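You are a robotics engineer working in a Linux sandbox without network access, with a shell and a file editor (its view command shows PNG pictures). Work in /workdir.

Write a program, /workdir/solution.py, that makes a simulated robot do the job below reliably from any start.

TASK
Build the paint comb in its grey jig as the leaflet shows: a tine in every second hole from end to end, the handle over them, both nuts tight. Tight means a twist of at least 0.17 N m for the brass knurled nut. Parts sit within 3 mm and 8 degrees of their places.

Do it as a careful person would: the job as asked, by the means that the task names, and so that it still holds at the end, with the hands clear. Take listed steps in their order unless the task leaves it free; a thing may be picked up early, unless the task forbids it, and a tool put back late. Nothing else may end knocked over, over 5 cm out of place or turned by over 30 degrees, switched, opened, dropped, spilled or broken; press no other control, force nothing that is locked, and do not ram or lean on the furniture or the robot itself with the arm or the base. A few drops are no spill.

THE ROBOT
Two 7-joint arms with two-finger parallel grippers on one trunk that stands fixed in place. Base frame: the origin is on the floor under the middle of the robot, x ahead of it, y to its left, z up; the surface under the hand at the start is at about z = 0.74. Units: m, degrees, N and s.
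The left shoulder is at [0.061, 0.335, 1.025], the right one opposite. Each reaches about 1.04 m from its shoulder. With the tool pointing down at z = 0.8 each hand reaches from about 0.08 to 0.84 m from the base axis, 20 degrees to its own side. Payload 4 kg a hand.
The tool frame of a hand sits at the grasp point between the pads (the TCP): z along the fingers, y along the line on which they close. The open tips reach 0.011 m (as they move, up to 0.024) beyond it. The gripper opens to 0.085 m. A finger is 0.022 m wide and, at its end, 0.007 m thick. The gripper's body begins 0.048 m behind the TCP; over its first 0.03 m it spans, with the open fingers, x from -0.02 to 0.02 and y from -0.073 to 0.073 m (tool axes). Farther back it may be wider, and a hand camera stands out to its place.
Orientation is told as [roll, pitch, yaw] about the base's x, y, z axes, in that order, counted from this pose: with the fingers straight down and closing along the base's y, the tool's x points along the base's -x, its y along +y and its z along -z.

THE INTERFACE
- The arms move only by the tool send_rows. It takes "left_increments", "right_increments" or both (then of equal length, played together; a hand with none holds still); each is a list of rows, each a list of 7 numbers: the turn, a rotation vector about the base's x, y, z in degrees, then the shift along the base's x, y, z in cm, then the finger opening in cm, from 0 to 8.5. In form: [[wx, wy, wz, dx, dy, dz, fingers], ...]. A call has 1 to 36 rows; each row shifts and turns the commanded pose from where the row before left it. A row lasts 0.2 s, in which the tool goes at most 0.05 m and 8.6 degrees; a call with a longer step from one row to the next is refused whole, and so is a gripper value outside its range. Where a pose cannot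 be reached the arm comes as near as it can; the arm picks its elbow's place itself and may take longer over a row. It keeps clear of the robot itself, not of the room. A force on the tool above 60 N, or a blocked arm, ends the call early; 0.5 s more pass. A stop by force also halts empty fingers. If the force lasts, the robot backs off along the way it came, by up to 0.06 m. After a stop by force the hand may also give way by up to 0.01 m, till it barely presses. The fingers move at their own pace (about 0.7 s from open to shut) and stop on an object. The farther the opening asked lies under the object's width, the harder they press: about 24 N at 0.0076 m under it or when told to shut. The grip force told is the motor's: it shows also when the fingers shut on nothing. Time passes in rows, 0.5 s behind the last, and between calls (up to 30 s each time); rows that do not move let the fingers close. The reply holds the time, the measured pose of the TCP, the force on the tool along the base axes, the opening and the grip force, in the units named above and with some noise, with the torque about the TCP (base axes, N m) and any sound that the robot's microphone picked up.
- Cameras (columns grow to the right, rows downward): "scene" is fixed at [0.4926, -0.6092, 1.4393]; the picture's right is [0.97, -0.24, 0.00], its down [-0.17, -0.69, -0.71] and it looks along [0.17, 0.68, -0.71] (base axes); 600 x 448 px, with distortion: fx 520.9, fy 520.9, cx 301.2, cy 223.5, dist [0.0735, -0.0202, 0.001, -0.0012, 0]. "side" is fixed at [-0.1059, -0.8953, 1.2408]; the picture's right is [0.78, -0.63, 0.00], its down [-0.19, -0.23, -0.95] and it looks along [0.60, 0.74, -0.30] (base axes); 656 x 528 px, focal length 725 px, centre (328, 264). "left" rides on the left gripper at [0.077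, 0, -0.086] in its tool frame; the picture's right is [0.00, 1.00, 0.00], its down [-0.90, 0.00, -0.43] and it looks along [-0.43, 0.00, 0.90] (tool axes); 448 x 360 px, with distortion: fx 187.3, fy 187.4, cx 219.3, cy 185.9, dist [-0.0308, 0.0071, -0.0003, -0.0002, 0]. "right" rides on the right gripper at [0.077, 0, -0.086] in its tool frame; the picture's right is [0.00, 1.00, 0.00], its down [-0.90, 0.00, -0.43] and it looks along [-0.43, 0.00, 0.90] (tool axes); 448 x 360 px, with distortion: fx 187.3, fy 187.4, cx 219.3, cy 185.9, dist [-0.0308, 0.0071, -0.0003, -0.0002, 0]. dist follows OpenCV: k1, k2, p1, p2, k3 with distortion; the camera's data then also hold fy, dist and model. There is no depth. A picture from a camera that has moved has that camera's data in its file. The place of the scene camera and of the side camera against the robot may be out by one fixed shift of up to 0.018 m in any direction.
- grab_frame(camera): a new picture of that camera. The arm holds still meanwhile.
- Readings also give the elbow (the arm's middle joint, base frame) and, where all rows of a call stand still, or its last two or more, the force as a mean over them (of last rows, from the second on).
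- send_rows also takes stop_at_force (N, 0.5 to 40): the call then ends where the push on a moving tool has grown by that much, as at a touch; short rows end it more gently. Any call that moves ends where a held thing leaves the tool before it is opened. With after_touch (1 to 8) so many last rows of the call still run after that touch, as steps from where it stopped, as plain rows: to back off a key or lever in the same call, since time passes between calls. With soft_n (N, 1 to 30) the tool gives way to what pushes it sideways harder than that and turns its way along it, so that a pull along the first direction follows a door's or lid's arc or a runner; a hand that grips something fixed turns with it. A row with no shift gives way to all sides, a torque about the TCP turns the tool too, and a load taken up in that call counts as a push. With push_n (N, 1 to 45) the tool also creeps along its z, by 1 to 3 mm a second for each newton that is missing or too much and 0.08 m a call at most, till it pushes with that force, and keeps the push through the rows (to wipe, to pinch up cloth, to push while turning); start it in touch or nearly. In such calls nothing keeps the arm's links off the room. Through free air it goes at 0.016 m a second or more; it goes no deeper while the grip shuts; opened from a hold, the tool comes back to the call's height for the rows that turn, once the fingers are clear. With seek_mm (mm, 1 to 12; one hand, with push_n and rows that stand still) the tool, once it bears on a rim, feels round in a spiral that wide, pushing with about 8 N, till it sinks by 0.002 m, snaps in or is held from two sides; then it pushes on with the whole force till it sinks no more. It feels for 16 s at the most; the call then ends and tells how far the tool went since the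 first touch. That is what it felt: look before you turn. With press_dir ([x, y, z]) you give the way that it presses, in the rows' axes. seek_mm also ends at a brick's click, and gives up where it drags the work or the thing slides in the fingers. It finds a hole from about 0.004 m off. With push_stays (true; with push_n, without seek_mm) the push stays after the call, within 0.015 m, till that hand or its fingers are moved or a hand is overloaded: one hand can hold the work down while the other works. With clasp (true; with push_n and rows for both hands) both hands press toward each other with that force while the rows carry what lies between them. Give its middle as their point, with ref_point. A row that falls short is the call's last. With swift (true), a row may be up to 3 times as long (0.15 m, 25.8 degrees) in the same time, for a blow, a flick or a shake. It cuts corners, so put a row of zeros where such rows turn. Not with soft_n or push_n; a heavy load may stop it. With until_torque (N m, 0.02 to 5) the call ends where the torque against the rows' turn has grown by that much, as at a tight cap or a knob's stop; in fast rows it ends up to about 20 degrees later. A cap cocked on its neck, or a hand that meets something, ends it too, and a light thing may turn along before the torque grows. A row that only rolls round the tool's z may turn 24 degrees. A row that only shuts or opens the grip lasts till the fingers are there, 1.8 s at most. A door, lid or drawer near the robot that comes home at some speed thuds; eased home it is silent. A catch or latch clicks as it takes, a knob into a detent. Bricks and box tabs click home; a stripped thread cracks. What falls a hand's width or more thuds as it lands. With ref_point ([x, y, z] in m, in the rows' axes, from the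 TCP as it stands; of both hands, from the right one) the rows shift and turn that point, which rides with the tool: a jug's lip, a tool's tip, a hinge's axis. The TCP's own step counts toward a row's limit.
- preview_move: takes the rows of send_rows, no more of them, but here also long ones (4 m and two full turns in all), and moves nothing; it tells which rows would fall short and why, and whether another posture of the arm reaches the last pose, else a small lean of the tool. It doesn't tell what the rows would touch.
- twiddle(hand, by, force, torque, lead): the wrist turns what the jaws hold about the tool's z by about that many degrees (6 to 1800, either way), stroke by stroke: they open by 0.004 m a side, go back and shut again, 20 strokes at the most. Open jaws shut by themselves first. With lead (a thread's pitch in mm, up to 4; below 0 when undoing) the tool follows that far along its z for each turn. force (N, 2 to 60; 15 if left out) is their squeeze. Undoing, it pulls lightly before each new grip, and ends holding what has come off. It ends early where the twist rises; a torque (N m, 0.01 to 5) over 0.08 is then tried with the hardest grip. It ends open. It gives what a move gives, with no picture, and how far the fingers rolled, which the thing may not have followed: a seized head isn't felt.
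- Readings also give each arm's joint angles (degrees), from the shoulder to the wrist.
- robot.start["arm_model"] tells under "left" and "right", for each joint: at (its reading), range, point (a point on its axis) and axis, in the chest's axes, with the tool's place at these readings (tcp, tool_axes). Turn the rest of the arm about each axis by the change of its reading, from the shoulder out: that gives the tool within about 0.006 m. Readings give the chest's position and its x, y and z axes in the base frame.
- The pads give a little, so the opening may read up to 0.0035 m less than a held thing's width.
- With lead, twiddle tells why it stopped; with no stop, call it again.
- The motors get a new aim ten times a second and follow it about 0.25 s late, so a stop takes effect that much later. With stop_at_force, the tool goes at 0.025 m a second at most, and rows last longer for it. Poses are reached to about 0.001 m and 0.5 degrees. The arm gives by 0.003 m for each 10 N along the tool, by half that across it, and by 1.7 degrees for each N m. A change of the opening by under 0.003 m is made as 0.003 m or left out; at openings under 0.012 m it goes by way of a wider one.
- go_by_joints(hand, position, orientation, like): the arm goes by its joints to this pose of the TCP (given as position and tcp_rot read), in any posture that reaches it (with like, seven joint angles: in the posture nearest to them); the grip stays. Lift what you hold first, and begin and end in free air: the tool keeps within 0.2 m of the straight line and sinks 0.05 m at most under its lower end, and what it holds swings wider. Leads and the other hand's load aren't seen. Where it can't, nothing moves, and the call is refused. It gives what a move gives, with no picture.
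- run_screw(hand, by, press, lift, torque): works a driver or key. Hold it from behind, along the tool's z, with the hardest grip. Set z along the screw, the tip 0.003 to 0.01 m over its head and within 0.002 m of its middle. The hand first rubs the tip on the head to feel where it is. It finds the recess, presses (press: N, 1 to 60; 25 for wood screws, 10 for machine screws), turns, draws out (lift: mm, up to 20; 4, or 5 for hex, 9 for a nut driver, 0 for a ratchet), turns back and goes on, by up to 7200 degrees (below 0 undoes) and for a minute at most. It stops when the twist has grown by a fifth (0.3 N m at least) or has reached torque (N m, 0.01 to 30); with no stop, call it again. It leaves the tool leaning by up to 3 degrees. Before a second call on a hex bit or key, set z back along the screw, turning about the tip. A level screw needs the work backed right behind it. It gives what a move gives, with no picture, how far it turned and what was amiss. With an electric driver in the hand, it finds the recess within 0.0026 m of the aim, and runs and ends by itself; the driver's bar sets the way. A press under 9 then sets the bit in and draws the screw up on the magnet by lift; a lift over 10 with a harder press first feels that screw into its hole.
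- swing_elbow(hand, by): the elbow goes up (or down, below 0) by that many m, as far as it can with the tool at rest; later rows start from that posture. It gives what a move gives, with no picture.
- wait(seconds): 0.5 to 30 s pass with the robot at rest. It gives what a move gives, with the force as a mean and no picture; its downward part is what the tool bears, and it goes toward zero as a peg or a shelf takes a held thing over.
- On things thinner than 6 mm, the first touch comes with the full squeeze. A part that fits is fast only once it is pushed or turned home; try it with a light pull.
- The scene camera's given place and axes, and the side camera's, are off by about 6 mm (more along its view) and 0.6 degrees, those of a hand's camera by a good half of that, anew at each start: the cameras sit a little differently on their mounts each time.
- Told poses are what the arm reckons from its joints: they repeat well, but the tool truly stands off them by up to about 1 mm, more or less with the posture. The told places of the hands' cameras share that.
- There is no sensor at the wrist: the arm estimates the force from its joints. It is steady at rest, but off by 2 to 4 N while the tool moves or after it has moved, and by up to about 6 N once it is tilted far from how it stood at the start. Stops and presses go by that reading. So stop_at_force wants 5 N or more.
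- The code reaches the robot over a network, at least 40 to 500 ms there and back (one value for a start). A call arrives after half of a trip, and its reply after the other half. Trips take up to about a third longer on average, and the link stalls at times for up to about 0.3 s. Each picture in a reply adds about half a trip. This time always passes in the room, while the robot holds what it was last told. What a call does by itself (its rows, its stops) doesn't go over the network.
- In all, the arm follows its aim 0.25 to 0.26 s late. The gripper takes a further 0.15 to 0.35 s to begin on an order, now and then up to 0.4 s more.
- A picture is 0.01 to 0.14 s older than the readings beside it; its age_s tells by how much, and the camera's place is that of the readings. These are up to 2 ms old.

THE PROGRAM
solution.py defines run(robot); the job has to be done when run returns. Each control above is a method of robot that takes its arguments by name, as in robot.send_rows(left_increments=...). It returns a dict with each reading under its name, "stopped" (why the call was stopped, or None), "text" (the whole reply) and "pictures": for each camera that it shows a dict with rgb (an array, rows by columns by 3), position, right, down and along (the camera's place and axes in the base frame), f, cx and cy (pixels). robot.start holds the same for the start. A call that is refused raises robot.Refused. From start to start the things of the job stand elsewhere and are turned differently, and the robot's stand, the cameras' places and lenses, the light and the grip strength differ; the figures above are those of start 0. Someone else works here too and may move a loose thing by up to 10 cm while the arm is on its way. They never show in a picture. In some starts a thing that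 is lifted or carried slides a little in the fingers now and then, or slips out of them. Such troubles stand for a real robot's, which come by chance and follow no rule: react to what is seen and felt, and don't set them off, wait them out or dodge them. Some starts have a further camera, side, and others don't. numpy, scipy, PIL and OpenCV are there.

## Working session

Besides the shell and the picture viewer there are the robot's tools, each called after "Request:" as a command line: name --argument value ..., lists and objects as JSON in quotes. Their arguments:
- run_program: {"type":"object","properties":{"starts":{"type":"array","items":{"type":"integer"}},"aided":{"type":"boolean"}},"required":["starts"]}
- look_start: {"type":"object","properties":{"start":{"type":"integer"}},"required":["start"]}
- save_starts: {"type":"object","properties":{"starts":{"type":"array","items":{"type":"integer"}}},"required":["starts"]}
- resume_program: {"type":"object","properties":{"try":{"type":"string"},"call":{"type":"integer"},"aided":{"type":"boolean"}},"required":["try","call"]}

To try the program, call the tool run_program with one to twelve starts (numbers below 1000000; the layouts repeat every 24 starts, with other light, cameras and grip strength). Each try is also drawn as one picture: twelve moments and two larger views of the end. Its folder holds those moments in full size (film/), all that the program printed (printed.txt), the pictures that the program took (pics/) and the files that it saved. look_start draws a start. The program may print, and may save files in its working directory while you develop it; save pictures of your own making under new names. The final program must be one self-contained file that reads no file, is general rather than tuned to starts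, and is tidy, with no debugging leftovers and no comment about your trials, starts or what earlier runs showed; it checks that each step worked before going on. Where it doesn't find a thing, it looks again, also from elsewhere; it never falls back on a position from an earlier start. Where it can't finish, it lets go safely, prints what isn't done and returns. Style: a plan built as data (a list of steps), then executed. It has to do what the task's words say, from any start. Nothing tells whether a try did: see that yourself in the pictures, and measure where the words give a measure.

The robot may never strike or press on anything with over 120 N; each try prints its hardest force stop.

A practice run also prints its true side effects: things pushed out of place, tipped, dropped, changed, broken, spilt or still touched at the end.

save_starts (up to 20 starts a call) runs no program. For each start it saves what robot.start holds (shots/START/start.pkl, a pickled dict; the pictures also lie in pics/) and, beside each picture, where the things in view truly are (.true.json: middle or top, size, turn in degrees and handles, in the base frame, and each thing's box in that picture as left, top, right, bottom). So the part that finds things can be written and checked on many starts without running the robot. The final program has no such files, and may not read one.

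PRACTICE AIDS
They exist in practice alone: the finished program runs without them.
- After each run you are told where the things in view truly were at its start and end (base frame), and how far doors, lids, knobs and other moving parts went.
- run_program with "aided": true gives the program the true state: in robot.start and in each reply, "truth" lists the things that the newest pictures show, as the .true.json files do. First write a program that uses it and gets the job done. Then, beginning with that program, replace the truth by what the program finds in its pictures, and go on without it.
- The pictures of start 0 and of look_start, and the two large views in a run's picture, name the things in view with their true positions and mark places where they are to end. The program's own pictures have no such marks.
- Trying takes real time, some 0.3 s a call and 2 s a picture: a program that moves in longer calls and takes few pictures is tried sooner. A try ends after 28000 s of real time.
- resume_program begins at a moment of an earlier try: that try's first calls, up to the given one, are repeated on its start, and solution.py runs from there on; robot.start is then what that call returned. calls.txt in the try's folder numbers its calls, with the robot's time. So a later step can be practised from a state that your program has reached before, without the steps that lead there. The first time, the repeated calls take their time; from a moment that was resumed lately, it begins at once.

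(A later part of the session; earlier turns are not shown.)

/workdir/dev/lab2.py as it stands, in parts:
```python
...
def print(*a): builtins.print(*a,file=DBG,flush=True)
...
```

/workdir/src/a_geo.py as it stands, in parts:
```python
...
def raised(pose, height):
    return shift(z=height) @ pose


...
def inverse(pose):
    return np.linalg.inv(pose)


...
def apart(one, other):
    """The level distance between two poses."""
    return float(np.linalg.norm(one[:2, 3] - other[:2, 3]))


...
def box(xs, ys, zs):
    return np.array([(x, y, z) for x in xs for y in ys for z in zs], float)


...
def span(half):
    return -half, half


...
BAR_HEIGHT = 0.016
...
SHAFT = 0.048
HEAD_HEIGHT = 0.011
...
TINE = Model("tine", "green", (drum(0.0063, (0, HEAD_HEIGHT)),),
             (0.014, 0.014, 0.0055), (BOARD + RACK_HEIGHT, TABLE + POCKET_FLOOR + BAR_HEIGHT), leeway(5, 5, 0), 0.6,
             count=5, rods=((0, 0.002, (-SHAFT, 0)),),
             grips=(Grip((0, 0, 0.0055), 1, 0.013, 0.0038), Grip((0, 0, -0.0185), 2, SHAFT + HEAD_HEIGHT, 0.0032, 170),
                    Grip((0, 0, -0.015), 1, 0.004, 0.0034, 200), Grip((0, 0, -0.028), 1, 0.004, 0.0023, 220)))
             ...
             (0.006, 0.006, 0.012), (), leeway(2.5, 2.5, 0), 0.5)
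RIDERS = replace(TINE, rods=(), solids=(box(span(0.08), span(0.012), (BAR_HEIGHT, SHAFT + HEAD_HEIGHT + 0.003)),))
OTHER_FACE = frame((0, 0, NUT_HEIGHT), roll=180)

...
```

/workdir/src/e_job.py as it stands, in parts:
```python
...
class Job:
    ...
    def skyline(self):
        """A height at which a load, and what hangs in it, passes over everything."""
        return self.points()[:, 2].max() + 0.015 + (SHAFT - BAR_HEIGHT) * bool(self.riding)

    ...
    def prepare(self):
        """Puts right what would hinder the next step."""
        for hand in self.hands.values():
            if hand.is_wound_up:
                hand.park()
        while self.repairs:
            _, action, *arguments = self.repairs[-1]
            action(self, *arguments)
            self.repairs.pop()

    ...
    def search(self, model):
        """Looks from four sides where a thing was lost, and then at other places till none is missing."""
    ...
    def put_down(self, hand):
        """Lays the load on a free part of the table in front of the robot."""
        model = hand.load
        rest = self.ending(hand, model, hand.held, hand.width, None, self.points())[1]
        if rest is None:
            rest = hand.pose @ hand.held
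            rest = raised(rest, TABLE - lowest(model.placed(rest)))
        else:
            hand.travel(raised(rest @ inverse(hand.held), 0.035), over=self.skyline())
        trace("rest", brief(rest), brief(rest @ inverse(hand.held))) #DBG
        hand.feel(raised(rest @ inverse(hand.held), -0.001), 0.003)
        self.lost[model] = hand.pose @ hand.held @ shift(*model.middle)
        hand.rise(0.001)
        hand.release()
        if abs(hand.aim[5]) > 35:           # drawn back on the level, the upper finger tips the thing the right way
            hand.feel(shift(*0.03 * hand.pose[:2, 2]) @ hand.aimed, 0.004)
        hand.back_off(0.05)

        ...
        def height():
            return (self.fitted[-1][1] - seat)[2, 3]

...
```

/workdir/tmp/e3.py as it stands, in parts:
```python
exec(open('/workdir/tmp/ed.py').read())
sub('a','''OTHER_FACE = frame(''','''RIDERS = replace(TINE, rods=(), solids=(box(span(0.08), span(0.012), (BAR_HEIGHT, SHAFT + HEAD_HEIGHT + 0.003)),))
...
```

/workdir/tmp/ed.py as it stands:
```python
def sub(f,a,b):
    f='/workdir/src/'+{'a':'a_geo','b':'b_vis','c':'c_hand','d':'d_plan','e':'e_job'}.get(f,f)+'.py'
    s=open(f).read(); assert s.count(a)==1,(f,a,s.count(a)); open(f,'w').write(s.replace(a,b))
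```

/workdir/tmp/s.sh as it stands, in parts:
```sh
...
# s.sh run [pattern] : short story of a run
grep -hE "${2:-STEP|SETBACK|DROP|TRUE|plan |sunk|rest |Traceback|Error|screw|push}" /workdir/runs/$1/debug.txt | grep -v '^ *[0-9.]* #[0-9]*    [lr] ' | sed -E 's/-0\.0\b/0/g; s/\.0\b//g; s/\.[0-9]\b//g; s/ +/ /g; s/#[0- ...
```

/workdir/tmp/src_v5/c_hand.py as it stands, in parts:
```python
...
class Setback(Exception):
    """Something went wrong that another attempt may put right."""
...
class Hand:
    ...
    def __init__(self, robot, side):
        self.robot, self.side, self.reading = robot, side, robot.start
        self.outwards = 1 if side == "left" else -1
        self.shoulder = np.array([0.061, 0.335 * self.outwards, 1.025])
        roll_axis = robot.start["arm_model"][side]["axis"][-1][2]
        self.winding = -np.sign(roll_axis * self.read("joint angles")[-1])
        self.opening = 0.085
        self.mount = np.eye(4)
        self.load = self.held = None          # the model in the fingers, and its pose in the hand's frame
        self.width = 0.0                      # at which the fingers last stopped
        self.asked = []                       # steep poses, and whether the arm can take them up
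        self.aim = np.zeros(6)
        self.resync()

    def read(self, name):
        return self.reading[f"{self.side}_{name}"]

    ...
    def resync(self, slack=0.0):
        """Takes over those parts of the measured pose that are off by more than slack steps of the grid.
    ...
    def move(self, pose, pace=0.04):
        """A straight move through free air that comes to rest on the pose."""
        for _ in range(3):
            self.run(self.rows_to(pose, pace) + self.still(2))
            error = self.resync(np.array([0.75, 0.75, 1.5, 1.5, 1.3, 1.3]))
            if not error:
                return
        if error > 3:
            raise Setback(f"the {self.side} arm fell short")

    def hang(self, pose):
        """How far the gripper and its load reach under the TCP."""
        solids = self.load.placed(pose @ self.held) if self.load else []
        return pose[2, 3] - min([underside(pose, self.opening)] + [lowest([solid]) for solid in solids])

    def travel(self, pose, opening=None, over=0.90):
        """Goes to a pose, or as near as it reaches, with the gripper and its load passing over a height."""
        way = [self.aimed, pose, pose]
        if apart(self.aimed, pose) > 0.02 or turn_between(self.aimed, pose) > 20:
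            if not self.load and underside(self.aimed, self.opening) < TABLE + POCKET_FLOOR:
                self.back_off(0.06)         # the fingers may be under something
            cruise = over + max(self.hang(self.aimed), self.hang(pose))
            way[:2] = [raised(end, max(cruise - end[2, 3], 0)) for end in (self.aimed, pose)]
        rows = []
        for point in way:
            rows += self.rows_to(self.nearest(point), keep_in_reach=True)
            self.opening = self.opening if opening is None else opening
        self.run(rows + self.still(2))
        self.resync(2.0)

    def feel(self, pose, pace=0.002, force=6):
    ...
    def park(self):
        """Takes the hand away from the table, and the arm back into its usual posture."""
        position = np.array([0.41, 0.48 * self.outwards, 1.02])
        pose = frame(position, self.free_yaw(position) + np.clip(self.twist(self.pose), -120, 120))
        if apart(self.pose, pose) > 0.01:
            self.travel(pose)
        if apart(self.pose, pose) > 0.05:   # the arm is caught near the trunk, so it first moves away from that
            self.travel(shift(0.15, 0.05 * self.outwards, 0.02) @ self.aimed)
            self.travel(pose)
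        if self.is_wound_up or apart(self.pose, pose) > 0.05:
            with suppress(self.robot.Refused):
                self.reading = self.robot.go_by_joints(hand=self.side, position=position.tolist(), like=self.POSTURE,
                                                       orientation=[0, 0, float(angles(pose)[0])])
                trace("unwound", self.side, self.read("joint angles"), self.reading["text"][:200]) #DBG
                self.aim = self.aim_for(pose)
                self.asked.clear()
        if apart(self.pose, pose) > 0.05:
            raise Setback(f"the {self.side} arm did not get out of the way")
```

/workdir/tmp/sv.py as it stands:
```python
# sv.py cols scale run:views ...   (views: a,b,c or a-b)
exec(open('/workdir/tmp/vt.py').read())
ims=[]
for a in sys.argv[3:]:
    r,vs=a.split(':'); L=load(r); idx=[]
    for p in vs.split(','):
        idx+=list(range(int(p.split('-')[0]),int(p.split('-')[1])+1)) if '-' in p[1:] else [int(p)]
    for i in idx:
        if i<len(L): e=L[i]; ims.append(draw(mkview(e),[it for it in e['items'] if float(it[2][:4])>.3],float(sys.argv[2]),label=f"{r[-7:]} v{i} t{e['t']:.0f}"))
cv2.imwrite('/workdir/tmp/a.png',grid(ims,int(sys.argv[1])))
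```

```bash
cd /workdir; grep -E "locate|stock|SETBACK|plan|view" runs/067_start1692/debug.txt | head -60 | sed -E 's/-0\.0\b/0/g; s/\.[0-9]\b//g; s/ +/ /g' | awk '/view/{v=$NF; next}{print "v" v, $0}' | cut -c1-260; head -12 runs/067_start1692/debug.txt | cut -c1-200; head -12 runs/066_start1692/debug.txt | cut -c1-200
```

```text
v3  266 #167 locate tine [((424 232 745|143 34 180), (0.24)), ((528 -154 804|-123 61 0), (0.58))]
v3  266 #167 stock tine [(527 -156 799|0 0 0), (330 35 746|6 84 0)] 
v7  278 #175 locate tine [((529 -156 799|0 0 0), (0.83)), ((527 -159 799|-124 45 0), (0.64))]
v7  278 #175 stock tine [(527 -156 799|0 0 0), (330 35 746|6 84 0)] 
v11  291 #183 locate tine [((330 34 746|7 84 0), (0.86)), ((529 -156 799|0 0 0), (0.73)), ((529 -156 799|0 0 0), (0.73))]
v11  291 #183 stock tine [(527 -156 799|0 0 0), (330 35 746|6 84 0)] 
v15  308 #192 locate tine [((627 170 808|0 0 0), (0.41)), ((626 170 808|0 0 0), (0.38))]
v15  308 #192 stock tine [(527 -156 799|0 0 0), (330 35 746|6 84 0)] vaguevague
v19  320 #200 locate tine [((425 237 744|-161 41 180), (0.18))]
v19  320 #200 stock tine [(527 -156 799|0 0 0), (330 35 746|6 84 0)] 
v23  333 #208 locate tine [((424 235 751|35 39 180), (0.22))]
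v23  333 #208 stock tine [(527 -156 799|0 0 0), (330 35 746|6 84 0)] 
v27  349 #217 locate tine [((525 -154 799|0 0 0), (0.65)), ((642 -255 744|-61 12 180), (0.09)), ((525 -154 799|0 0 0), (0.65)), ((529 -159 803|0 0 0), (0)), ((615 -219 854|0 0 0), (0.17))]
v27  349 #217 stock tine [(527 -156 799|0 0 0), (330 35 746|6 84 0)] 
v31  362 #225 locate tine []
v31  362 #225 stock tine [(527 -156 799|0 0 0), (330 35 746|6 84 0)] 
v35  378 #234 locate tine [((479 643 752|-167 61 180), (0.13))]
v35  378 #234 stock tine [(527 -156 799|0 0 0), (330 35 746|6 84 0)] 
v39  391 #242 locate tine [((469 644 752|-86 20 180), (0.25)), ((218 429 743|-178 87 0), (0.19))]
v39  391 #242 stock tine [(527 -156 799|0 0 0), (330 35 746|6 84 0)] 
   0.0 #92 STEP 6 put a tine into hole 5
 256.4 #160    r 18 (621.3 -2.0 890.3|80.6 -0.1 0.1) e[0.3 0.0 0.3 0.1 -0.1 0.1] F [0.01, -0.35, -2.07] Tz 0.04 w 0.0853 0.1 j7 -119.7   
 256.4 #161    view 0
 259.7 #162    r 13 (656.4 27.4 890.0|170.5 0.1 0.1) e[0.4 -0.6 0.0 0.0 0.1 0.1] F [-2.84, -0.48, -2.36] Tz 0.02 w 0.0853 0.0 j7 -38.1   
 259.7 #163    view 1
 262.9 #164    r 13 (599.5 106.7 890.0|-99.6 0.1 0.2) e[0.5 -0.3 0.0 -0.1 0.1 0.2] F [-1.74, 0.0, -2.66] Tz 0.07 w 0.0853 0.1 j7 40.9   
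 262.9 #165    view 2
 266.2 #166    r 13 (560.7 84.9 890.7|-9.5 0.2 0.0) e[0.7 -0.1 0.7 0.0 0.2 0.0] F [-1.78, -0.56, -1.03] Tz 0.02 w 0.0853 0.1 j7 123.5   
 266.2 #167    view 3
 266.2 #167 shaft (424.8 232.8 745.4|143.5 34.0 180.0) 146.0 740.9 0.31 0.15
 266.2 #167 shaft (528.4 -154.1 804.8|-123.0 61.0 0.0) 61.0 807.4 0.52 0.49
 266.2 #167 locate tine [((424.8 232.8 745.4|143.5 34.0 180.0), (0.24)), ((528.4 -154.1 804.8|-123.0 61.0 0.0), (0.58))]
   0.0 #92 STEP 6 put a tine into hole 5
 255.7 #160    r 18 (621.9 -1.7 890.4|80.7 -0.1 0.2) e[0.9 0.3 0.4 0.2 -0.1 0.2] F [-2.04, -0.19, -2.48] Tz -0.09 w 0.0848 0.0 j7 -120.6   
 255.7 #161    view 0
 259.0 #162    r 13 (656.5 27.6 889.4|170.6 0.1 0.4) e[0.5 -0.4 -0.6 0.1 0.1 0.4] F [-1.62, 1.01, -1.58] Tz -0.02 w 0.0848 0.0 j7 -38.7   
 259.0 #163    view 1
 262.3 #164    r 13 (599.6 107.2 889.8|-99.7 0.2 0.1) e[0.6 0.2 -0.2 -0.2 0.2 0.1] F [-1.5, 0.26, -2.03] Tz 0.03 w 0.0848 0.1 j7 40.3   
 262.3 #165    view 2
 265.6 #166    r 13 (560.3 84.8 889.6|-9.5 0.2 0.1) e[0.3 -0.2 -0.4 0.0 0.2 0.1] F [-2.37, -1.28, -1.59] Tz -0.1 w 0.0848 0.0 j7 122.8   
 265.6 #167    view 3
 265.6 #167 shaft (638.2 65.8 756.0|-65.0 89.0 0.0) 89.0 756.1 0.42 0.74
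 265.6 #167 shaft (425.1 233.3 745.2|147.0 34.0 180.0) 146.0 740.6 0.3 0.16
 265.6 #167 shaft (526.1 -161.2 801.9|-122.5 60.0 0.0) 60.0 804.7 0.82 0.58
```

```bash
cd /workdir; python tmp/sv.py 4 0.85 067_start1692:0-3 066_start1692:0-3
```

```text
(no output)
```

View /workdir/tmp/a.png

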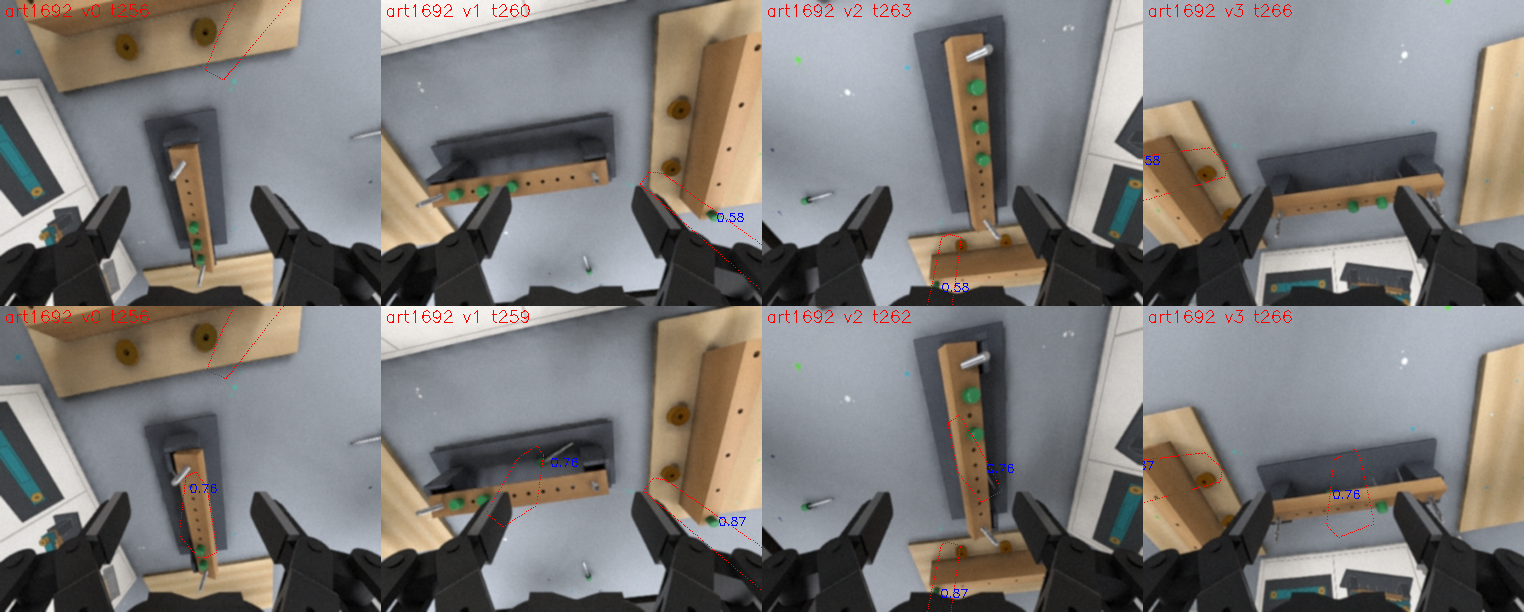

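```bash
cd /workdir; python - <<'EOF'
exec(open('/workdir/tmp/ed.py').read())
sub('a','''RIDERS = replace(TINE, rods=(), solids=(box(span(0.08), span(0.012), (BAR_HEIGHT, SHAFT + HEAD_HEIGHT + 0.003)),))
''','''RIDERS = replace(TINE, name="tines in a loose bar", rods=(),
                 solids=(box(span(0.08), span(0.012), (BAR_HEIGHT, SHAFT + HEAD_HEIGHT + 0.003)),))
''')
EOF
awk '$1>=4160 && $1<=4190' runs/067_start1692/debug.txt | grep -v "   view" | sed -E 's/-0\.0\b/0/g; s/ +/ /g' | cut -c1-330 | head -40
```

```text
4161.8 #2544 r 12 (408.3 -479.9 1019.8|-82.8 0.1 0.0) e[-1.7 0.1 -0.2 -0.3 0.1 0.0] F [-1.29, 0.05, -1.42] Tz -0.03 w 0.0853 0.1 j7 129.0 
4161.8 #2545 preview left (397.1 82.3 763.4|90.5 -65.0 0.0) left hand would fall short: row 9, 10, 11, 12, 13, 14, 15, 16 (row 9: joint 4 at its end (1 is at the shoulder); short by 0.021 m and 11.0 degrees; another posture of the arm reaches the last pose)
4161.8 #2545 plan tine (397.2 62.2 746.3|-89.5 84.5 0.0) 92.2 (right, (397.1 75.8 769.1|90.5 -40.0 0.0), (0, 0, 0.0055))
4169.1 #2546 r 27 (378.0 42.6 926.2|108.6 -35.9 0.2) e[-2.0 -64.4 80.2 18.1 4.1 0.2] F [-1.2, 1.4, -1.8] Tz 0.16 w 0.0275 0.1 j7 -78.2 
4169.1 #2547 sighted tine (395.6 62.2 746.3|90.5 -84.5 0.0) 1.0 off (0.0 1.7 0.0|0.0 0.0 0)
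4171.0 #2548 r 6 (394.7 97.4 795.5|90.8 -39.9 0.1) e[-0.3 -0.6 -0.5 0.3 0.1 0.1] F [0.08, 1.07, -1.52] Tz 0.1 w 0.0275 0.1 j7 -125.1 
4173.4 #2549 r 9 (395.2 76.3 769.0|90.9 -39.9 0.1) e[0.2 0.3 0.0 0.4 0.1 0.1] F [-1.1, -0.7, -2.3] Tz 0.22 w 0.0275 0.0 j7 -122.5 6 
4173.4 #2550 sighted tine (398.1 62.2 746.3|90.5 -84.5 0.0) 0.95 off (0 -2.6 0|0 0.0 0)
4174.7 #2551 r 3 (398.0 76.1 768.9|90.8 -39.9 0.1) e[0.0 0.1 -0.1 0.3 0.1 0.1] F [-2.36, 0.03, -2.25] Tz 0.25 w 0.0275 0.0 j7 -122.6 
4176.0 #2552 r 1 (398.0 76.2 769.0|90.8 -39.9 0.1) e[0.0 0.2 0.0 0.3 0.1 0.1] F [-2.56, 0.06, -2.28] Tz 0.23 w 0.0127 25.0 j7 -122.6 
4177.2 #2553 r 3 (397.8 76.1 804.5|90.8 -39.9 0.2) e[-0.2 0.1 0.5 0.3 0.1 0.2] F [-0.9, -0.3, -3.3] Tz 0.13 w 0.0127 24.7 j7 -122.2 
4179.2 #2554 r 19 (398.0 75.8 943.6|90.8 -39.9 0.1) e[-229.0 31.8 57.6 1.3 -84.4 0.1] F [-0.8, 0.5, -3.2] Tz 0.07 w 0.0127 24.6 j7 -135.7 
4179.2 #2555 held tine (3.3 -0.2 -0.3|0.0 0 0.0) 0.26 abs (5.9 -0.2 -28.9|0.0 -44.6 0)
4179.2 #2555 work (623.5 100.5 792.0|-89.8 0.0 0.0) 0.67 0.92 (-0.1 -3.8 0.0|0.6 0.0 0.0)
4180.2 #2556 r 13 (398.7 76.3 943.6|90.7 -39.2 -0.1) e[-225.3 32.3 64.6 0.7 -83.7 -0.1] F [-0.3, 1.1, -2.6] Tz 0.13 w 0.0127 25.0 j7 -135.7 
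4181.0 #2557 r 12 (398.7 76.2 943.5|90.7 -39.3 -0.1) e[-225.3 32.2 64.5 0.7 -83.8 -0.1] F [-0.4, 1.1, -2.6] Tz 0.16 w 0.0127 25.0 j7 -135.7 
4181.7 #2558 r 12 (398.7 76.2 943.5|90.7 -39.3 -0.1) e[-225.3 32.2 64.5 0.7 -83.8 -0.1] F [-0.4, 1.1, -2.6] Tz 0.14 w 0.0127 25.2 j7 -135.7 
4181.7 #2558 SETBACK put a tine into hole 7 the right arm fell short 
4182.5 #2559 r 16 (398.7 76.2 943.5|90.7 -39.2 -0.1) e[-225.3 32.2 57.5 0.7 -83.7 -0.1] F [-0.4, 1.1, -2.6] Tz 0.14 w 0.0127 24.9 j7 -135.7 
4182.5 #2560 held tine (4.6 -0.2 -0.5|0 0.0 0.0) 0.36 abs (6.8 -0.2 -30.1|0.0 -44.6 0)
4182.5 #2560 work (623.8 100.6 792.0|-89.8 0.0 0.0) 0.72 0.87 (-0.1 0.3 0.0|0.0 0.0 0.0)
4183.5 #2561 r 12 (398.7 76.2 943.5|90.7 -39.2 -0.1) e[-225.3 36.2 63.5 0.7 -83.7 -0.1] F [-0.4, 1.1, -2.5] Tz 0.13 w 0.0127 25.0 j7 -135.7 
4184.2 #2562 r 12 (398.7 76.2 943.5|90.7 -39.2 -0.1) e[-225.3 36.2 63.5 0.7 -83.7 -0.1] F [-0.4, 1.1, -2.6] Tz 0.15 w 0.0127 24.5 j7 -135.7 
4185.0 #2563 r 12 (398.7 76.2 943.5|90.7 -39.3 -0.1) e[-225.3 36.2 63.5 0.7 -83.8 -0.1] F [-0.4, 1.0, -2.6] Tz 0.15 w 0.0127 24.4 j7 -135.7 
4185.0 #2563 SETBACK put a tine into hole 7 the right arm fell short 
4185.8 #2564 r 16 (398.7 76.2 943.5|90.7 -39.2 -0.1) e[-225.3 36.2 56.5 0.7 -83.7 -0.1] F [-0.3, 1.1, -2.6] Tz 0.15 w 0.0127 24.5 j7 -135.7 
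4185.8 #2565 held tine (1.1 -0.1 -0.1|0 0.0 0.0) 0.45 abs (7.5 -0.3 -30.9|0.0 -44.6 0)
4185.8 #2565 work (623.8 100.6 792.0|-89.8 0.0 0.0) 0.72 0.87 (0 0.0 0.0|0.0 0.0 0.0)
4186.7 #2566 r 12 (398.7 76.2 943.5|90.7 -39.2 -0.1) e[-225.3 36.2 63.5 0.7 -83.7 -0.1] F [-0.4, 1.0, -2.6] Tz 0.14 w 0.0127 24.9 j7 -135.7 
4187.5 #2567 r 12 (398.7 76.2 943.5|90.7 -39.2 -0.1) e[-225.3 36.2 63.5 0.7 -83.7 -0.1] F [-0.3, 1.1, -2.6] Tz 0.17 w 0.0127 24.7 j7 -135.7 
4188.2 #2568 r 12 (398.7 76.2 943.5|90.7 -39.2 -0.1) e[-225.3 36.2 63.5 0.7 -83.7 -0.1] F [-0.3, 1.1, -2.6] Tz 0.15 w 0.0127 25.1 j7 -135.7 
4188.2 #2568 SETBACK put a tine into hole 7 the right arm fell short 
4189.0 #2569 r 15 (398.7 76.2 943.5|90.7 -39.2 -0.1) e[-225.3 36.2 56.5 0.7 -83.7 -0.1] F [-0.3, 1.1, -2.6] Tz 0.14 w 0.0127 24.8 j7 -135.7 
4189.0 #2570 held tine (0.9 -0.1 -0.1|0 0.0 0.0) 0.45 abs (7.4 -0.3 -30.8|0.0 -44.6 0)
4189.0 #2570 work (623.8 100.7 792.0|-89.8 0.0 0.0) 0.71 0.91 (-0.1 0 0.0|0 0.0 0.0)
4190.0 #2571 r 12 (398.7 76.2 943.5|90.7 -39.2 -0.1) e[-225.3 36.2 63.5 0.7 -83.7 -0.1] F [-0.3, 1.1, -2.6] Tz 0.12 w 0.0127 25.3 j7 -135.7 
```

```bash
cd /workdir; cat runs/04[5-9]_*/printed.txt runs/05*/printed.txt runs/06[0-5]_*/printed.txt | sed -E 's/^[^:]*: //' | sort | uniq -c | sort -rn | cut -c1-150 | head -40; grep -l "fell short" runs/0[4-6]*/printed.txt; tail -12 runs/067_start1692/debug.txt | cut -c1-250
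```

```text
    136 The comb is built.
    115 the tine slipped out of the fingers
     55 the nut slipped out of the fingers
     40 the handle slipped out of the fingers
     34 the bar slipped out of the fingers
     30 the tine was laid down for a better grip
     26 the bar was laid down for a better grip
     22 no hand can get at the tine
     21 the nut was laid down for a better grip
     17 the right arm fell short
     17 the handle was laid down for a better grip
     14 the fingers did not shut on the nut
     14 the fingers did not come down round the nut
     10 the tine had to be drawn into the open
     10 the jig was not seen to stand still
      8 the tine is not seen in its seat
      8 the nut is not seen in its seat
      7 the fingers did not shut on the tine
      6 the fingers did not shut on the handle
      5 the left arm was stopped: stopped in row 1 (left hand): the held thing left the tool; the commanded pose is now the measured one
      5 the handle is not where it was seen
      5 a tine has been knocked out of its hole
      4 no bar was found
      3 the nut is not where it was seen
      2 the left arm fell short
      2 the handle had to be drawn into the open
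      2 no hand can get at the handle
      2 no hand can get at the bar
      1 tw 30 0.3 yaw 96.0 30.0 [(0.832, -65.0)] 
      1 tw 30 0.25 yaw 126.0 19.0 [(0.832, -65.0)] the twist at the wrist rose to the torque asked for
      1 tw 30 0.21 yaw 156.0 18.0 [(0.832, -65.0)] the twist at the wrist rose to the torque asked for
      1 tw 30 0.17 yaw -178.7 2.0 [(0.832, -65.0)] the twist at the wrist rose to the torque asked for
      1 tighten the second nut
      1 the tine has to be gripped anew
      1 the right arm was stopped: stopped in row 1 (right hand): the held thing left the tool; the commanded pose is now the measured one
      1 the nut is tight, but not down on the handle
      1 the nut had to be drawn into the open
      1 the nut did not go into its seat
      1 the left arm was stopped: stopped in row 9 (left hand): the arm was blocked (hand on the other arm); the commanded pose is now the measured on
      1 the left arm was stopped: stopped in row 5 (left hand): the arm was blocked (hand on the other arm); the commanded pose is now the measured on
runs/049_start21/printed.txt
runs/054_start21/printed.txt
runs/062_start1445/printed.txt
runs/067_start1692/printed.txt
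4233.9 #2635    r 5 (399.2 75.7 943.8|93.0 -39.3 -0.1) e[-0.8 70.7 85.8 -177.0 0.7 -0.1] F [-1.7, -0.8, -3.0] Tz 0.22 w 0.0208 0.1 j7 -128.3   
4234.6 #2636    r 33 (399.2 75.7 943.8|93.0 -39.3 -0.1) e[-10.8 555.7 -76.2 55.5 -39.3 -0.1] F [-1.7, -0.8, -3.1] Tz 0.22 w 0.0208 0.0 j7 -128.3   
4235.6 #2637    r 6 (399.2 75.7 943.8|93.0 -39.3 -0.1) e[-124.8 78.7 -20.2 0.0 0.2 -0.1] F [-1.7, -0.8, -3.1] Tz 0.24 w 0.0208 0.1 j7 -128.3   
4236.4 #2638    r 17 (399.2 75.7 943.8|93.0 -39.3 -0.1) e[-10.8 555.7 -76.2 55.5 -39.3 -0.1] F [-1.8, -0.7, -3.1] Tz 0.25 w 0.0208 0.1 j7 -128.3   
4240.6 #2639 unwound right [33.2, 27.5, 83.8, 99.8, -27.8, 78.6, -86.9] t: 4240.6
left_position: [0.4095, 0.4799, 1.0182]
left_tcp_rot: [-0.4, -0.3, -37.6]
left_ft_force: [0.7, 0.6, -0.2]
left_torque: [-0.12, 0.16, -0.15]
left_grip_width: 0.0853
left_grasp_force: 0.0
left
```

```bash
cd /workdir; cat > tmp/e4.py <<'EOF'
exec(open('/workdir/tmp/ed.py').read())
sub('c','''        self.aim = np.zeros(6)
        self.resync()
''','''        self.is_stuck = False
        self.aim = np.zeros(6)
        self.resync()
''')
sub('c','''        if error > 3:
            raise Setback(f"the {self.side} arm fell short")
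''','''        if error > 3:
            self.give_up()

    def give_up(self):
        self.is_stuck = True
        raise Setback(f"the {self.side} arm fell short")
''')
sub('c','''        """Goes to a pose, or as near as it reaches, with the gripper and its load passing over a height."""
''','''        """Goes to a pose, or as near as it reaches, with the gripper and its load passing over a height.

        Returns whether the arm came about as near as it was expected to.
        """
''')
sub('c','''        self.resync(2.0)
''','''        return self.resync(2.0) < 20
''')
sub('c','''        if self.is_wound_up or apart(self.pose, pose) > 0.05:
''','''        if self.is_wound_up or self.is_stuck or apart(self.pose, pose) > 0.05:
            self.is_stuck = False
''')
sub('e','''            if hand.is_wound_up:
                hand.park()''','''            if hand.is_wound_up or hand.is_stuck:
                hand.park()''')
sub('e','''        else:
            hand.travel(raised(rest @ inverse(hand.held), 0.035), over=self.skyline())
''','''        elif not hand.travel(raised(rest @ inverse(hand.held), 0.035), over=self.skyline()):
            hand.give_up()
''')
EOF
python tmp/e4.py; awk 'length>120 && !/#DBG/' src/*.py
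# how far off did the travel before a put_down end, in earlier runs?
python - <<'EOF'
import glob,re
out=[]
for f in sorted(glob.glob('/workdir/runs/04[5-9]_*/debug.txt')+glob.glob('/workdir/runs/05*/debug.txt')+glob.glob('/workdir/runs/06[0-6]_*/debug.txt')):
    L=open(f).read().split('\n')
    for i,l in enumerate(L):
        if re.search(r'#\d+ rest ',l):
            m=re.search(r'e\[([^\]]*)\]',L[i-1])
            if m:
                e=[abs(float(x)) for x in m.group(1).split()]; out.append((max(max(e[:3]),2*max(e[3:])),f[14:-10],l[:90]))
out.sort(reverse=True); print(len(out)); [print(o) for o in out[:6]]
EOF
grep -h "unwound" runs/0[4-6]*/debug.txt | cut -c1-100 | head -20; grep -B3 -A8 "fell short" runs/062_start1445/debug.txt | cut -c1-170 | head -40
```

```text
161
(209.8, '051_start11', ' 435.8 #260 rest (400.0 90.4 746.6|90.0 84.5 0.0) (400.0 143.9 763.4|90.0 -60.3 -0.0)')
(205.8, '056_start1220', '1091.3 #609 rest (400.0 281.7 746.2|-90.0 30.0 0.0) (400.0 266.6 759.5|-90.0 -65.6 -0.0)')
(117.2, '045_start733', ' 754.9 #389 rest (398.4 48.3 745.8|-135.0 25.0 0.0) (386.2 36.1 759.4|-135.0 -66.1 0.0)')
(89.8, '054_start5', ' 942.8 #483 rest (408.5 -6.8 746.9|90.0 0.0 -30.0) (410.9 -7.3 780.4|90.0 -0.0 60.0)')
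(89.1, '054_start5', ' 897.6 #457 rest (408.5 -6.8 746.9|-90.0 0.0 30.0) (413.1 -6.7 781.7|89.7 0.2 60.0)')
(88.5, '049_start17', ' 609.8 #309 rest (431.1 255.0 746.9|-135.0 0.0 -30.0) (428.1 257.5 781.3|-134.9 -0.0 60.0)')
 782.8 #396 unwound right [-19.0, 11.5, 5.1, 98.6, -0.9, 69.9, 9.1] t: 782.8
 627.2 #321 unwound right [-16.4, 11.5, 8.6, 98.5, -1.8, 70.2, -9.0] t: 627.2
 632.7 #316 unwound left [6.1, 12.7, 36.8, 99.3, -8.2, 70.7, -38.5] t: 632.7
 488.0 #256 unwound right [-75.6, 38.7, -89.2, 96.8, 38.8, 84.0, 79.5] t: 488.0
 465.7 #275 unwound left [26.0, 18.4, 65.5, 99.8, -17.4, 73.1, -99.1] t: 465.7
 152.6 #80 unwound left [20.4, 15.8, 56.3, 99.5, -13.7, 72.0, -54.9] t: 152.6
 138.7 #78 unwound left [0.8, 12.1, 29.7, 99.1, -6.2, 70.3, -29.1] t: 138.7
 180.9 #95 unwound left [-75.4, 38.1, -88.4, 96.7, 38.3, 83.7, 80.0] t: 180.9
 255.1 #139 unwound left [6.0, 12.8, 36.5, 99.1, -8.0, 70.7, -40.9] t: 255.1
 370.0 #194 unwound right [-2.1, 11.8, 26.4, 99.1, -5.8, 70.2, -30.2] t: 370.0
 471.5 #258 unwound left [6.9, 13.0, 37.8, 99.1, -8.4, 70.9, -40.6] t: 471.5
 149.0 #80 unwound left [21.7, 15.8, 57.7, 99.9, -13.9, 71.7, -55.0] t: 149.0
 439.7 #260 unwound left [-75.6, 38.5, -89.1, 96.9, 38.8, 83.8, 79.4] t: 439.7
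 339.2 #189 unwound left [-43.5, 13.5, -25.6, 97.5, 6.6, 70.4, 45.1] t: 339.2
 344.6 #208 unwound right [-53.3, 15.3, -38.0, 97.3, 9.8, 70.7, 56.5] t: 344.6
 447.4 #227 unwound right [-75.3, 38.9, -89.2, 96.7, 39.0, 84.4, 79.1] t: 447.4
  11.7 #2 unwound left [-75.1, 38.3, -88.4, 96.6, 38.5, 84.1, 79.5] t: 11.7
1113.6 #616 unwound left [-9.8, 11.7, 16.9, 98.7, -3.9, 70.2, -27.0] t: 1113.6
  11.9 #2 unwound right [-75.3, 38.4, -88.8, 96.6, 38.7, 84.1, 79.6] t: 11.9
 813.6 #463 unwound left [-16.4, 11.5, 8.7, 98.6, -1.9, 69.9, 10.5] t: 813.6
1009.7 #471    l 2 (759.1 44.5 862.8|172.4 -25.4 -0.1) e[2.1 -0.5 6.8 -0.1 -0.4 -0.1] F [0.75, 1.15, 8.21] Tz -0.15 w 0.0344 0.9 j7 -12.2   
1011.0 #472    l 3 (759.2 44.3 861.7|172.4 -25.9 -0.1) e[2.2 -0.7 5.7 -0.1 -0.9 -0.1] F [1.08, 1.96, 14.11] Tz -0.02 w 0.0352 1.7 j7 -12.4   
1012.9 #473    l 3 (756.5 43.1 862.9|172.4 -25.0 -0.1) e[-0.5 -1.9 6.9 -0.1 0.0 -0.1] F [2.8, 1.65, 17.92] Tz -0.05 w 0.0256 5.5 j7 -12.5   
1012.9 #473 SETBACK tighten the second nut the left arm fell short 
1012.9 #473 screw left -25 100
1015.3 #474    l 8 (751.6 43.5 885.6|-152.5 -23.8 -0.1) e[-3.4 1.5 -20.4 0.0 1.2 -0.1] F [1.2, 1.42, 2.74] Tz -0.25 w 0.0388 0.1 j7 -52.1   
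1015.3 #475    view 28
1015.3 #475 work (668.4 63.9 792.0|-14.0 0.0 0.0) 0.52 0.46 (1.8 -1.2 0.0|-0.4 0.0 0.0)
1018.2 #476    l 8 (755.2 43.7 854.9|-152.4 -24.8 0.2) e[0.2 1.7 -1.1 0.1 0.2 0.2] F [1.0, 0.9, 2.9] Tz -0.09 w 0.0388 0.0 j7 -53.1  6 
1018.2 #477    view 29
1018.2 #477 nut 2160 (-0.0 -0.6 0.0|0.0 0.0 0.0) 0.75
1019.9 #478    l 3 (754.8 42.7 855.3|-152.4 -24.8 0.2) e[-0.2 1.7 -0.7 0.1 0.2 0.2] F [1.24, 1.1, 2.49] Tz -0.03 w 0.0388 0.1 j7 -53.2   
```

```bash
cd /workdir; for a in "051_start11 435.8" "056_start1220 1091.3" "045_start733 754.9" "054_start5 942.8" "049_start17 609.8"; do set -- $a; echo "== $1"; grep -B2 -A3 -E "^ *$2 #[0-9]+ rest" runs/$1/debug.txt | sed -E 's/-0\.0\b/0/g; s/ +/ /g; s/F \[[^]]*\] Tz [-0-9.]+//' | cut -c1-250; done
```

```text
== 051_start11
 430.6 #259 LAB picked tine (3, -60) 0.004
 435.8 #260 l 28 (401.6 94.1 848.6|-165.1 -60.4 -0.7) e[1.6 -49.9 60.6 104.9 0.1 -0.7]  w 0.004 18.2 j7 -174.8 WOUND [-90.9, -48.6, -155.1, 130.3, 88.5, 42.0, -174.8] 
 435.8 #260 rest (400.0 90.4 746.6|90.0 84.5 0.0) (400.0 143.9 763.4|90.0 -60.3 0)
 436.6 #261 l 34 (401.6 94.0 848.5|-165.1 -60.5 -0.8) e[1.6 -50.0 86.5 104.9 0.0 -0.8]  w 0.004 19.0 j7 -174.8 WOUND [-90.9, -48.6, -155.1, 130.2, 88.5, 42.0, -174.8] 6 
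 437.4 #262 l 1 (401.6 94.2 849.4|-165.1 -60.4 -0.8) e[1.6 -49.8 86.4 104.9 0.1 -0.8]  w 0.004 18.8 j7 -174.5 WOUND [-90.9, -48.5, -155.1, 130.3, 88.4, 42.0, -174.5] 
 438.4 #263 l 1 (401.6 94.2 849.5|-165.1 -60.5 -0.8) e[1.6 -49.8 86.5 104.9 0.0 -0.8]  w 0.0119 0.0 j7 -174.5 WOUND [-90.9, -48.4, -155.1, 130.3, 88.4, 42.1, -174.5] [heard: thud]
== 056_start1220
1090.4 #608 l 36 (435.5 281.6 900.2|167.1 -36.0 0.3) e[35.5 14.6 115.2 -102.9 29.5 0.3]  w 0.0249 21.9 j7 81.7 WOUND [-56.6, 38.9, -85.3, 145.0, -71.5, -40.6, 81.7] [stops so far: 1]
1091.3 #609 l 1 (435.7 281.7 900.3|167.1 -36.0 0.3) e[35.7 14.7 115.3 -102.9 29.5 0.3]  w 0.0249 22.6 j7 81.7 WOUND [-56.6, 38.9, -85.2, 145.0, -71.5, -40.5, 81.7] [stops so far: 1]
1091.3 #609 rest (400.0 281.7 746.2|-90.0 30.0 0.0) (400.0 266.6 759.5|-90.0 -65.6 0)
1093.6 #610 l 36 (441.8 278.5 894.7|175.0 -36.1 -0.2) e[41.8 11.5 135.7 -95.0 29.4 -0.2]  w 0.0249 22.3 j7 70.4 WOUND [-46.3, 42.7, -85.7, 144.9, -73.8, -54.8, 70.4] 6 [stops so far: 1]
1096.9 #611 l 13 (433.0 275.4 856.9|-163.6 -38.7 -9.7) e[33.0 8.4 97.9 -73.6 26.8 -9.7]  w 0.0249 22.2 j7 34.8 WOUND [-9.2, 53.4, -72.8, 139.0, -87.1, -88.7, 34.8] 6 [stops so far: 1]
1097.8 #612 l 1 (432.8 275.8 858.0|-163.5 -38.7 -9.7) e[32.8 8.8 98.0 -73.5 26.8 -9.7]  w 0.0249 22.3 j7 35.0 WOUND [-9.3, 53.2, -72.9, 139.0, -87.2, -88.6, 35.0] [stops so far: 1]
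== 045_start733
 749.1 #388 r 3 (402.4 48.1 809.0|0.8 -0.1 -0.4) e[0.4 1.1 0.0 -0.2 -0.1 -0.4]  w 0.0245 28.0 j7 90.8 
 754.9 #389 r 26 (387.8 38.0 901.2|-123.1 -59.7 -0.9) e[1.8 2.0 117.2 11.9 6.3 -0.9]  w 0.0245 27.9 j7 54.6 WOUND [-3.9, 55.6, -62.2, 145.0, -14.7, -58.9, 54.6] 
 754.9 #389 rest (398.4 48.3 745.8|-135.0 25.0 0.0) (386.2 36.1 759.4|-135.0 -66.1 0.0)
 756.6 #390 r 36 (389.7 39.2 892.0|-123.6 -59.9 -1.0) e[3.7 3.2 134.0 11.4 6.1 -1.0]  w 0.0245 27.9 j7 86.5 WOUND [-8.8, 81.2, -85.1, 144.9, -29.8, -74.7, 86.5] 6 
 758.1 #391 r 12 (391.9 40.6 883.9|-124.0 -59.9 -0.9) e[5.9 4.6 125.9 11.0 6.1 -0.9]  w 0.0245 28.0 j7 87.9 WOUND [-8.1, 83.9, -84.9, 144.7, -28.5, -76.8, 87.9] 6 
 759.1 #392 r 1 (391.5 40.8 885.0|-123.9 -59.9 -0.9) e[5.5 4.8 126.0 11.1 6.1 -0.9]  w 0.0245 27.8 j7 87.8 WOUND [-8.1, 83.7, -85.0, 144.7, -28.8, -76.8, 87.8] 
== 054_start5
 939.5 #482 l 3 (340.6 -10.9 806.8|89.5 0.2 -11.0) e[-0.4 -0.9 -0.2 0.5 0.2 0.0]  w 0.0338 23.1 j7 7.2 
 942.8 #483 l 17 (407.9 -7.5 894.8|90.0 0.3 56.6) e[-3.1 -0.5 89.8 0.0 0.3 -3.4]  w 0.0338 22.8 j7 44.0 
 942.8 #483 rest (408.5 -6.8 746.9|90.0 0.0 -30.0) (410.9 -7.3 780.4|90.0 0 60.0)
 950.8 #484 l 36 (410.9 -7.8 785.4|90.0 0.3 59.6) e[-0.1 -0.8 6.4 0.0 0.3 -0.4]  w 0.0338 23.1 j7 49.5 6 
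 952.5 #485 l 3 (412.4 -8.3 781.4|90.0 0.2 60.2) e[1.4 -1.3 2.4 0.0 0.2 0.2]  w 0.0338 22.8 j7 49.7 6 ["stopped in row 3 (left hand): the force on the tool changed by as much as was asked; the commanded pose now lies on the rows line, as far along as
 953.5 #486 l 1 (411.0 -7.9 781.6|90.1 0.2 60.1) e[0 -0.9 2.6 0.1 0.2 0.1]  w 0.0338 23.1 j7 49.7 6 
== 049_start17
 605.0 #308 l 3 (396.4 219.2 807.5|136.3 0 -10.9) e[-0.6 0.2 -0.5 -0.2 0 0.1]  w 0.034 39.7 j7 -21.5 
 609.8 #309 l 22 (427.7 257.1 894.5|-139.0 -0.2 56.9) e[-0.3 -0.9 88.5 -4.0 -0.2 -3.1]  w 0.034 39.6 j7 43.8 WOUND [-78.6, 73.4, -83.2, 145.1, -54.7, -21.3, 43.8] 
 609.8 #309 rest (431.1 255.0 746.9|-135.0 0.0 -30.0) (428.1 257.5 781.3|-134.9 0 60.0)
 611.8 #310 l 36 (429.4 258.1 879.7|-139.0 -0.2 57.3) e[1.4 0.1 99.7 -4.0 -0.2 -2.7]  w 0.034 39.9 j7 49.5 WOUND [-78.4, 80.2, -84.0, 145.1, -56.7, -26.4, 49.5] 6 
 613.1 #311 l 2 (430.0 258.5 873.2|-139.0 -0.2 57.4) e[2.0 0.5 93.2 -4.0 -0.2 -2.6]  w 0.034 39.7 j7 50.8 WOUND [-78.3, 82.2, -83.8, 145.1, -56.6, -27.9, 50.8] 6 
 614.2 #312 l 1 (429.9 258.4 874.2|-139.0 -0.2 57.3) e[1.9 0.4 93.2 -4.0 -0.2 -2.7]  w 0.034 40.3 j7 50.8 WOUND [-78.3, 81.9, -83.9, 145.0, -56.7, -27.8, 50.8] 
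```

```bash
cd /workdir; cat > tmp/e5.py <<'EOF'
exec(open('/workdir/tmp/ed.py').read())
sub('c','''        self.is_stuck = False
        self.aim = np.zeros(6)
''','''        self.missed = []                      # poses short of which the arm has got stuck
        self.aim = np.zeros(6)
''')
sub('c','''            self.give_up()

    def give_up(self):
        self.is_stuck = True
''','''            self.give_up(pose)

    def give_up(self, pose):
        self.missed.append(pose)
''')
sub('c','''        if self.is_wound_up or self.is_stuck or apart(self.pose, pose) > 0.05:
            self.is_stuck = False
''','''        if self.is_wound_up or self.missed or apart(self.pose, pose) > 0.05:
            self.asked, self.missed = [(goal, False) for goal in self.missed], []
''')
sub('c','''                self.asked.clear()
''','')
sub('e','''hand.is_wound_up or hand.is_stuck''','''hand.is_wound_up or hand.missed''')
sub('e','''        elif not hand.travel(raised(rest @ inverse(hand.held), 0.035), over=self.skyline()):
            hand.give_up()
''','''        elif not any(hand.travel(raised(rest @ inverse(hand.held), 0.035), over=self.skyline()) for _ in range(2)):
            hand.give_up(rest @ inverse(hand.held))
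''')
EOF
python tmp/e5.py; awk 'length>120 && !/#DBG/' src/*.py; sed -n '/def park/,/did not get out/p' src/c_hand.py; cat dev/droplab.py | head -60; grep -n "STEP" runs/066_start1692/debug.txt; sed -n 157,170p runs/066_start1692/calls.txt
```

```text
    def park(self):
        """Takes the hand away from the table, and the arm back into its usual posture."""
        position = np.array([0.41, 0.48 * self.outwards, 1.02])
        pose = frame(position, self.free_yaw(position) + np.clip(self.twist(self.pose), -120, 120))
        if apart(self.pose, pose) > 0.01:
            self.travel(pose)
        if apart(self.pose, pose) > 0.05:   # the arm is caught near the trunk, so it first moves away from that
            self.travel(shift(0.15, 0.05 * self.outwards, 0.02) @ self.aimed)
            self.travel(pose)
        if self.is_wound_up or self.missed or apart(self.pose, pose) > 0.05:
            self.asked, self.missed = [(goal, False) for goal in self.missed], []
            with suppress(self.robot.Refused):
                self.reading = self.robot.go_by_joints(hand=self.side, position=position.tolist(), like=self.POSTURE,
                                                       orientation=[0, 0, float(angles(pose)[0])])
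                trace("unwound", self.side, self.read("joint angles"), self.reading["text"][:200]) #DBG
                self.aim = self.aim_for(pose)
        if apart(self.pose, pose) > 0.05:
            raise Setback(f"the {self.side} arm did not get out of the way")

# ---- drop lab: the fingers open at a random moment of a carry
LAB=dict(mean={'bar':18,'tine':10,'handle':18,'nut':10},most=2,skip_tighten=True)
_L=dict(rng=None,left=None,n={},load=None)
_send=Hand.send
def send(self,rows,**o):
    if self.load and not o.get('push_n') and _L['n'].get(_S['step'],0)<LAB['most']:
        if _L['left'] is None: _L['left']=_L['rng'].exponential(LAB['mean'][self.load.name])
        dur=.2*len(rows)+.5
        if _L['left']<.2*len(rows) and len(rows)>1:
            n=max(int(_L['left']/.2)-1,0); rows=[list(r) for r in rows[:n+3]]
            for r in rows[n:]: r[6]=100*(self.width+.015)
            _L['left']=None; _L['n'][_S['step']]=_L['n'].get(_S['step'],0)+1
            model,self.load=self.load,None; self.opening=self.width+.015
            _send(self,rows[-36:] if len(rows)<=36 else rows,**o); self.resync()
            trace('DROP',model.name,'row',n,brief(self.pose@self.held))
            raise Slip(model,self.pose@self.held)
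        _L['left']=max(_L['left']-dur,0)
    return _send(self,rows,**o)
Hand.send=send
_plan=Job.plan
def plan(self,model,thing,seat):
    if seat is not None:
        T=[t for t in _S.get('truth') or [] if t['name'].endswith(model.name)]
        mid=apply(thing,(0,0,{'tine':-.0185,'nut':.0055,'bar':.0235,'handle':.0222}[model.name]))
        if T:
            t=min(T,key=lambda t:np.linalg.norm(t['centre']-mid))
            trace('TRUE',model.name,'err',np.round((mid-t['centre'])*1e3),'tilt',t['tilt'],round(tilt(thing)),'w',brief(inverse(self.work)@thing@shift(*model.middle)))
    return _plan(self,model,thing,seat)
Job.plan=plan
_run2=run
def run(robot):
    _L['rng']=np.random.default_rng(int(robot.start['pictures']['scene']['rgb'].astype(int).sum())%99991)
    if LAB['skip_tighten']: PLAN[:]=[s for s in PLAN if s[1] is not Job.tighten]
    _run2(robot)
_perform=perform
def perform(job,name,action,*a):
    n=[0]
    def act(job,*a):
        try: action(job,*a)
        except Setback as e:
            n[0]=n[0]+1 if 'no hand' in str(e) or 'was found' in str(e) else 0
            if n[0]>=3: show_truth(job,'tine','nut','bar','handle'); raise KeyboardInterrupt
            raise
    try: return _perform(job,name,act,*a)
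    except KeyboardInterrupt: trace('GAVE UP'); return False
1:   0.0 #92 STEP 6 put a tine into hole 5
1613:1894.4 #1167 STEP 7 put a tine into hole 7
1644:1922.0 #1188 STEP 8 put a tine into hole 9
1713:1991.3 #1237 STEP 9 set the handle over the tines
157 247.7 s send_rows
158 250.0 s send_rows
159 251.5 s send_rows
160 255.7 s send_rows
161 255.8 s grab_frame
162 259.0 s send_rows
163 259.1 s grab_frame
164 262.3 s send_rows
165 262.3 s grab_frame
166 265.6 s send_rows
167 265.6 s grab_frame
168 272.4 s send_rows
169 275.3 s send_rows
170 275.4 s grab_frame
```

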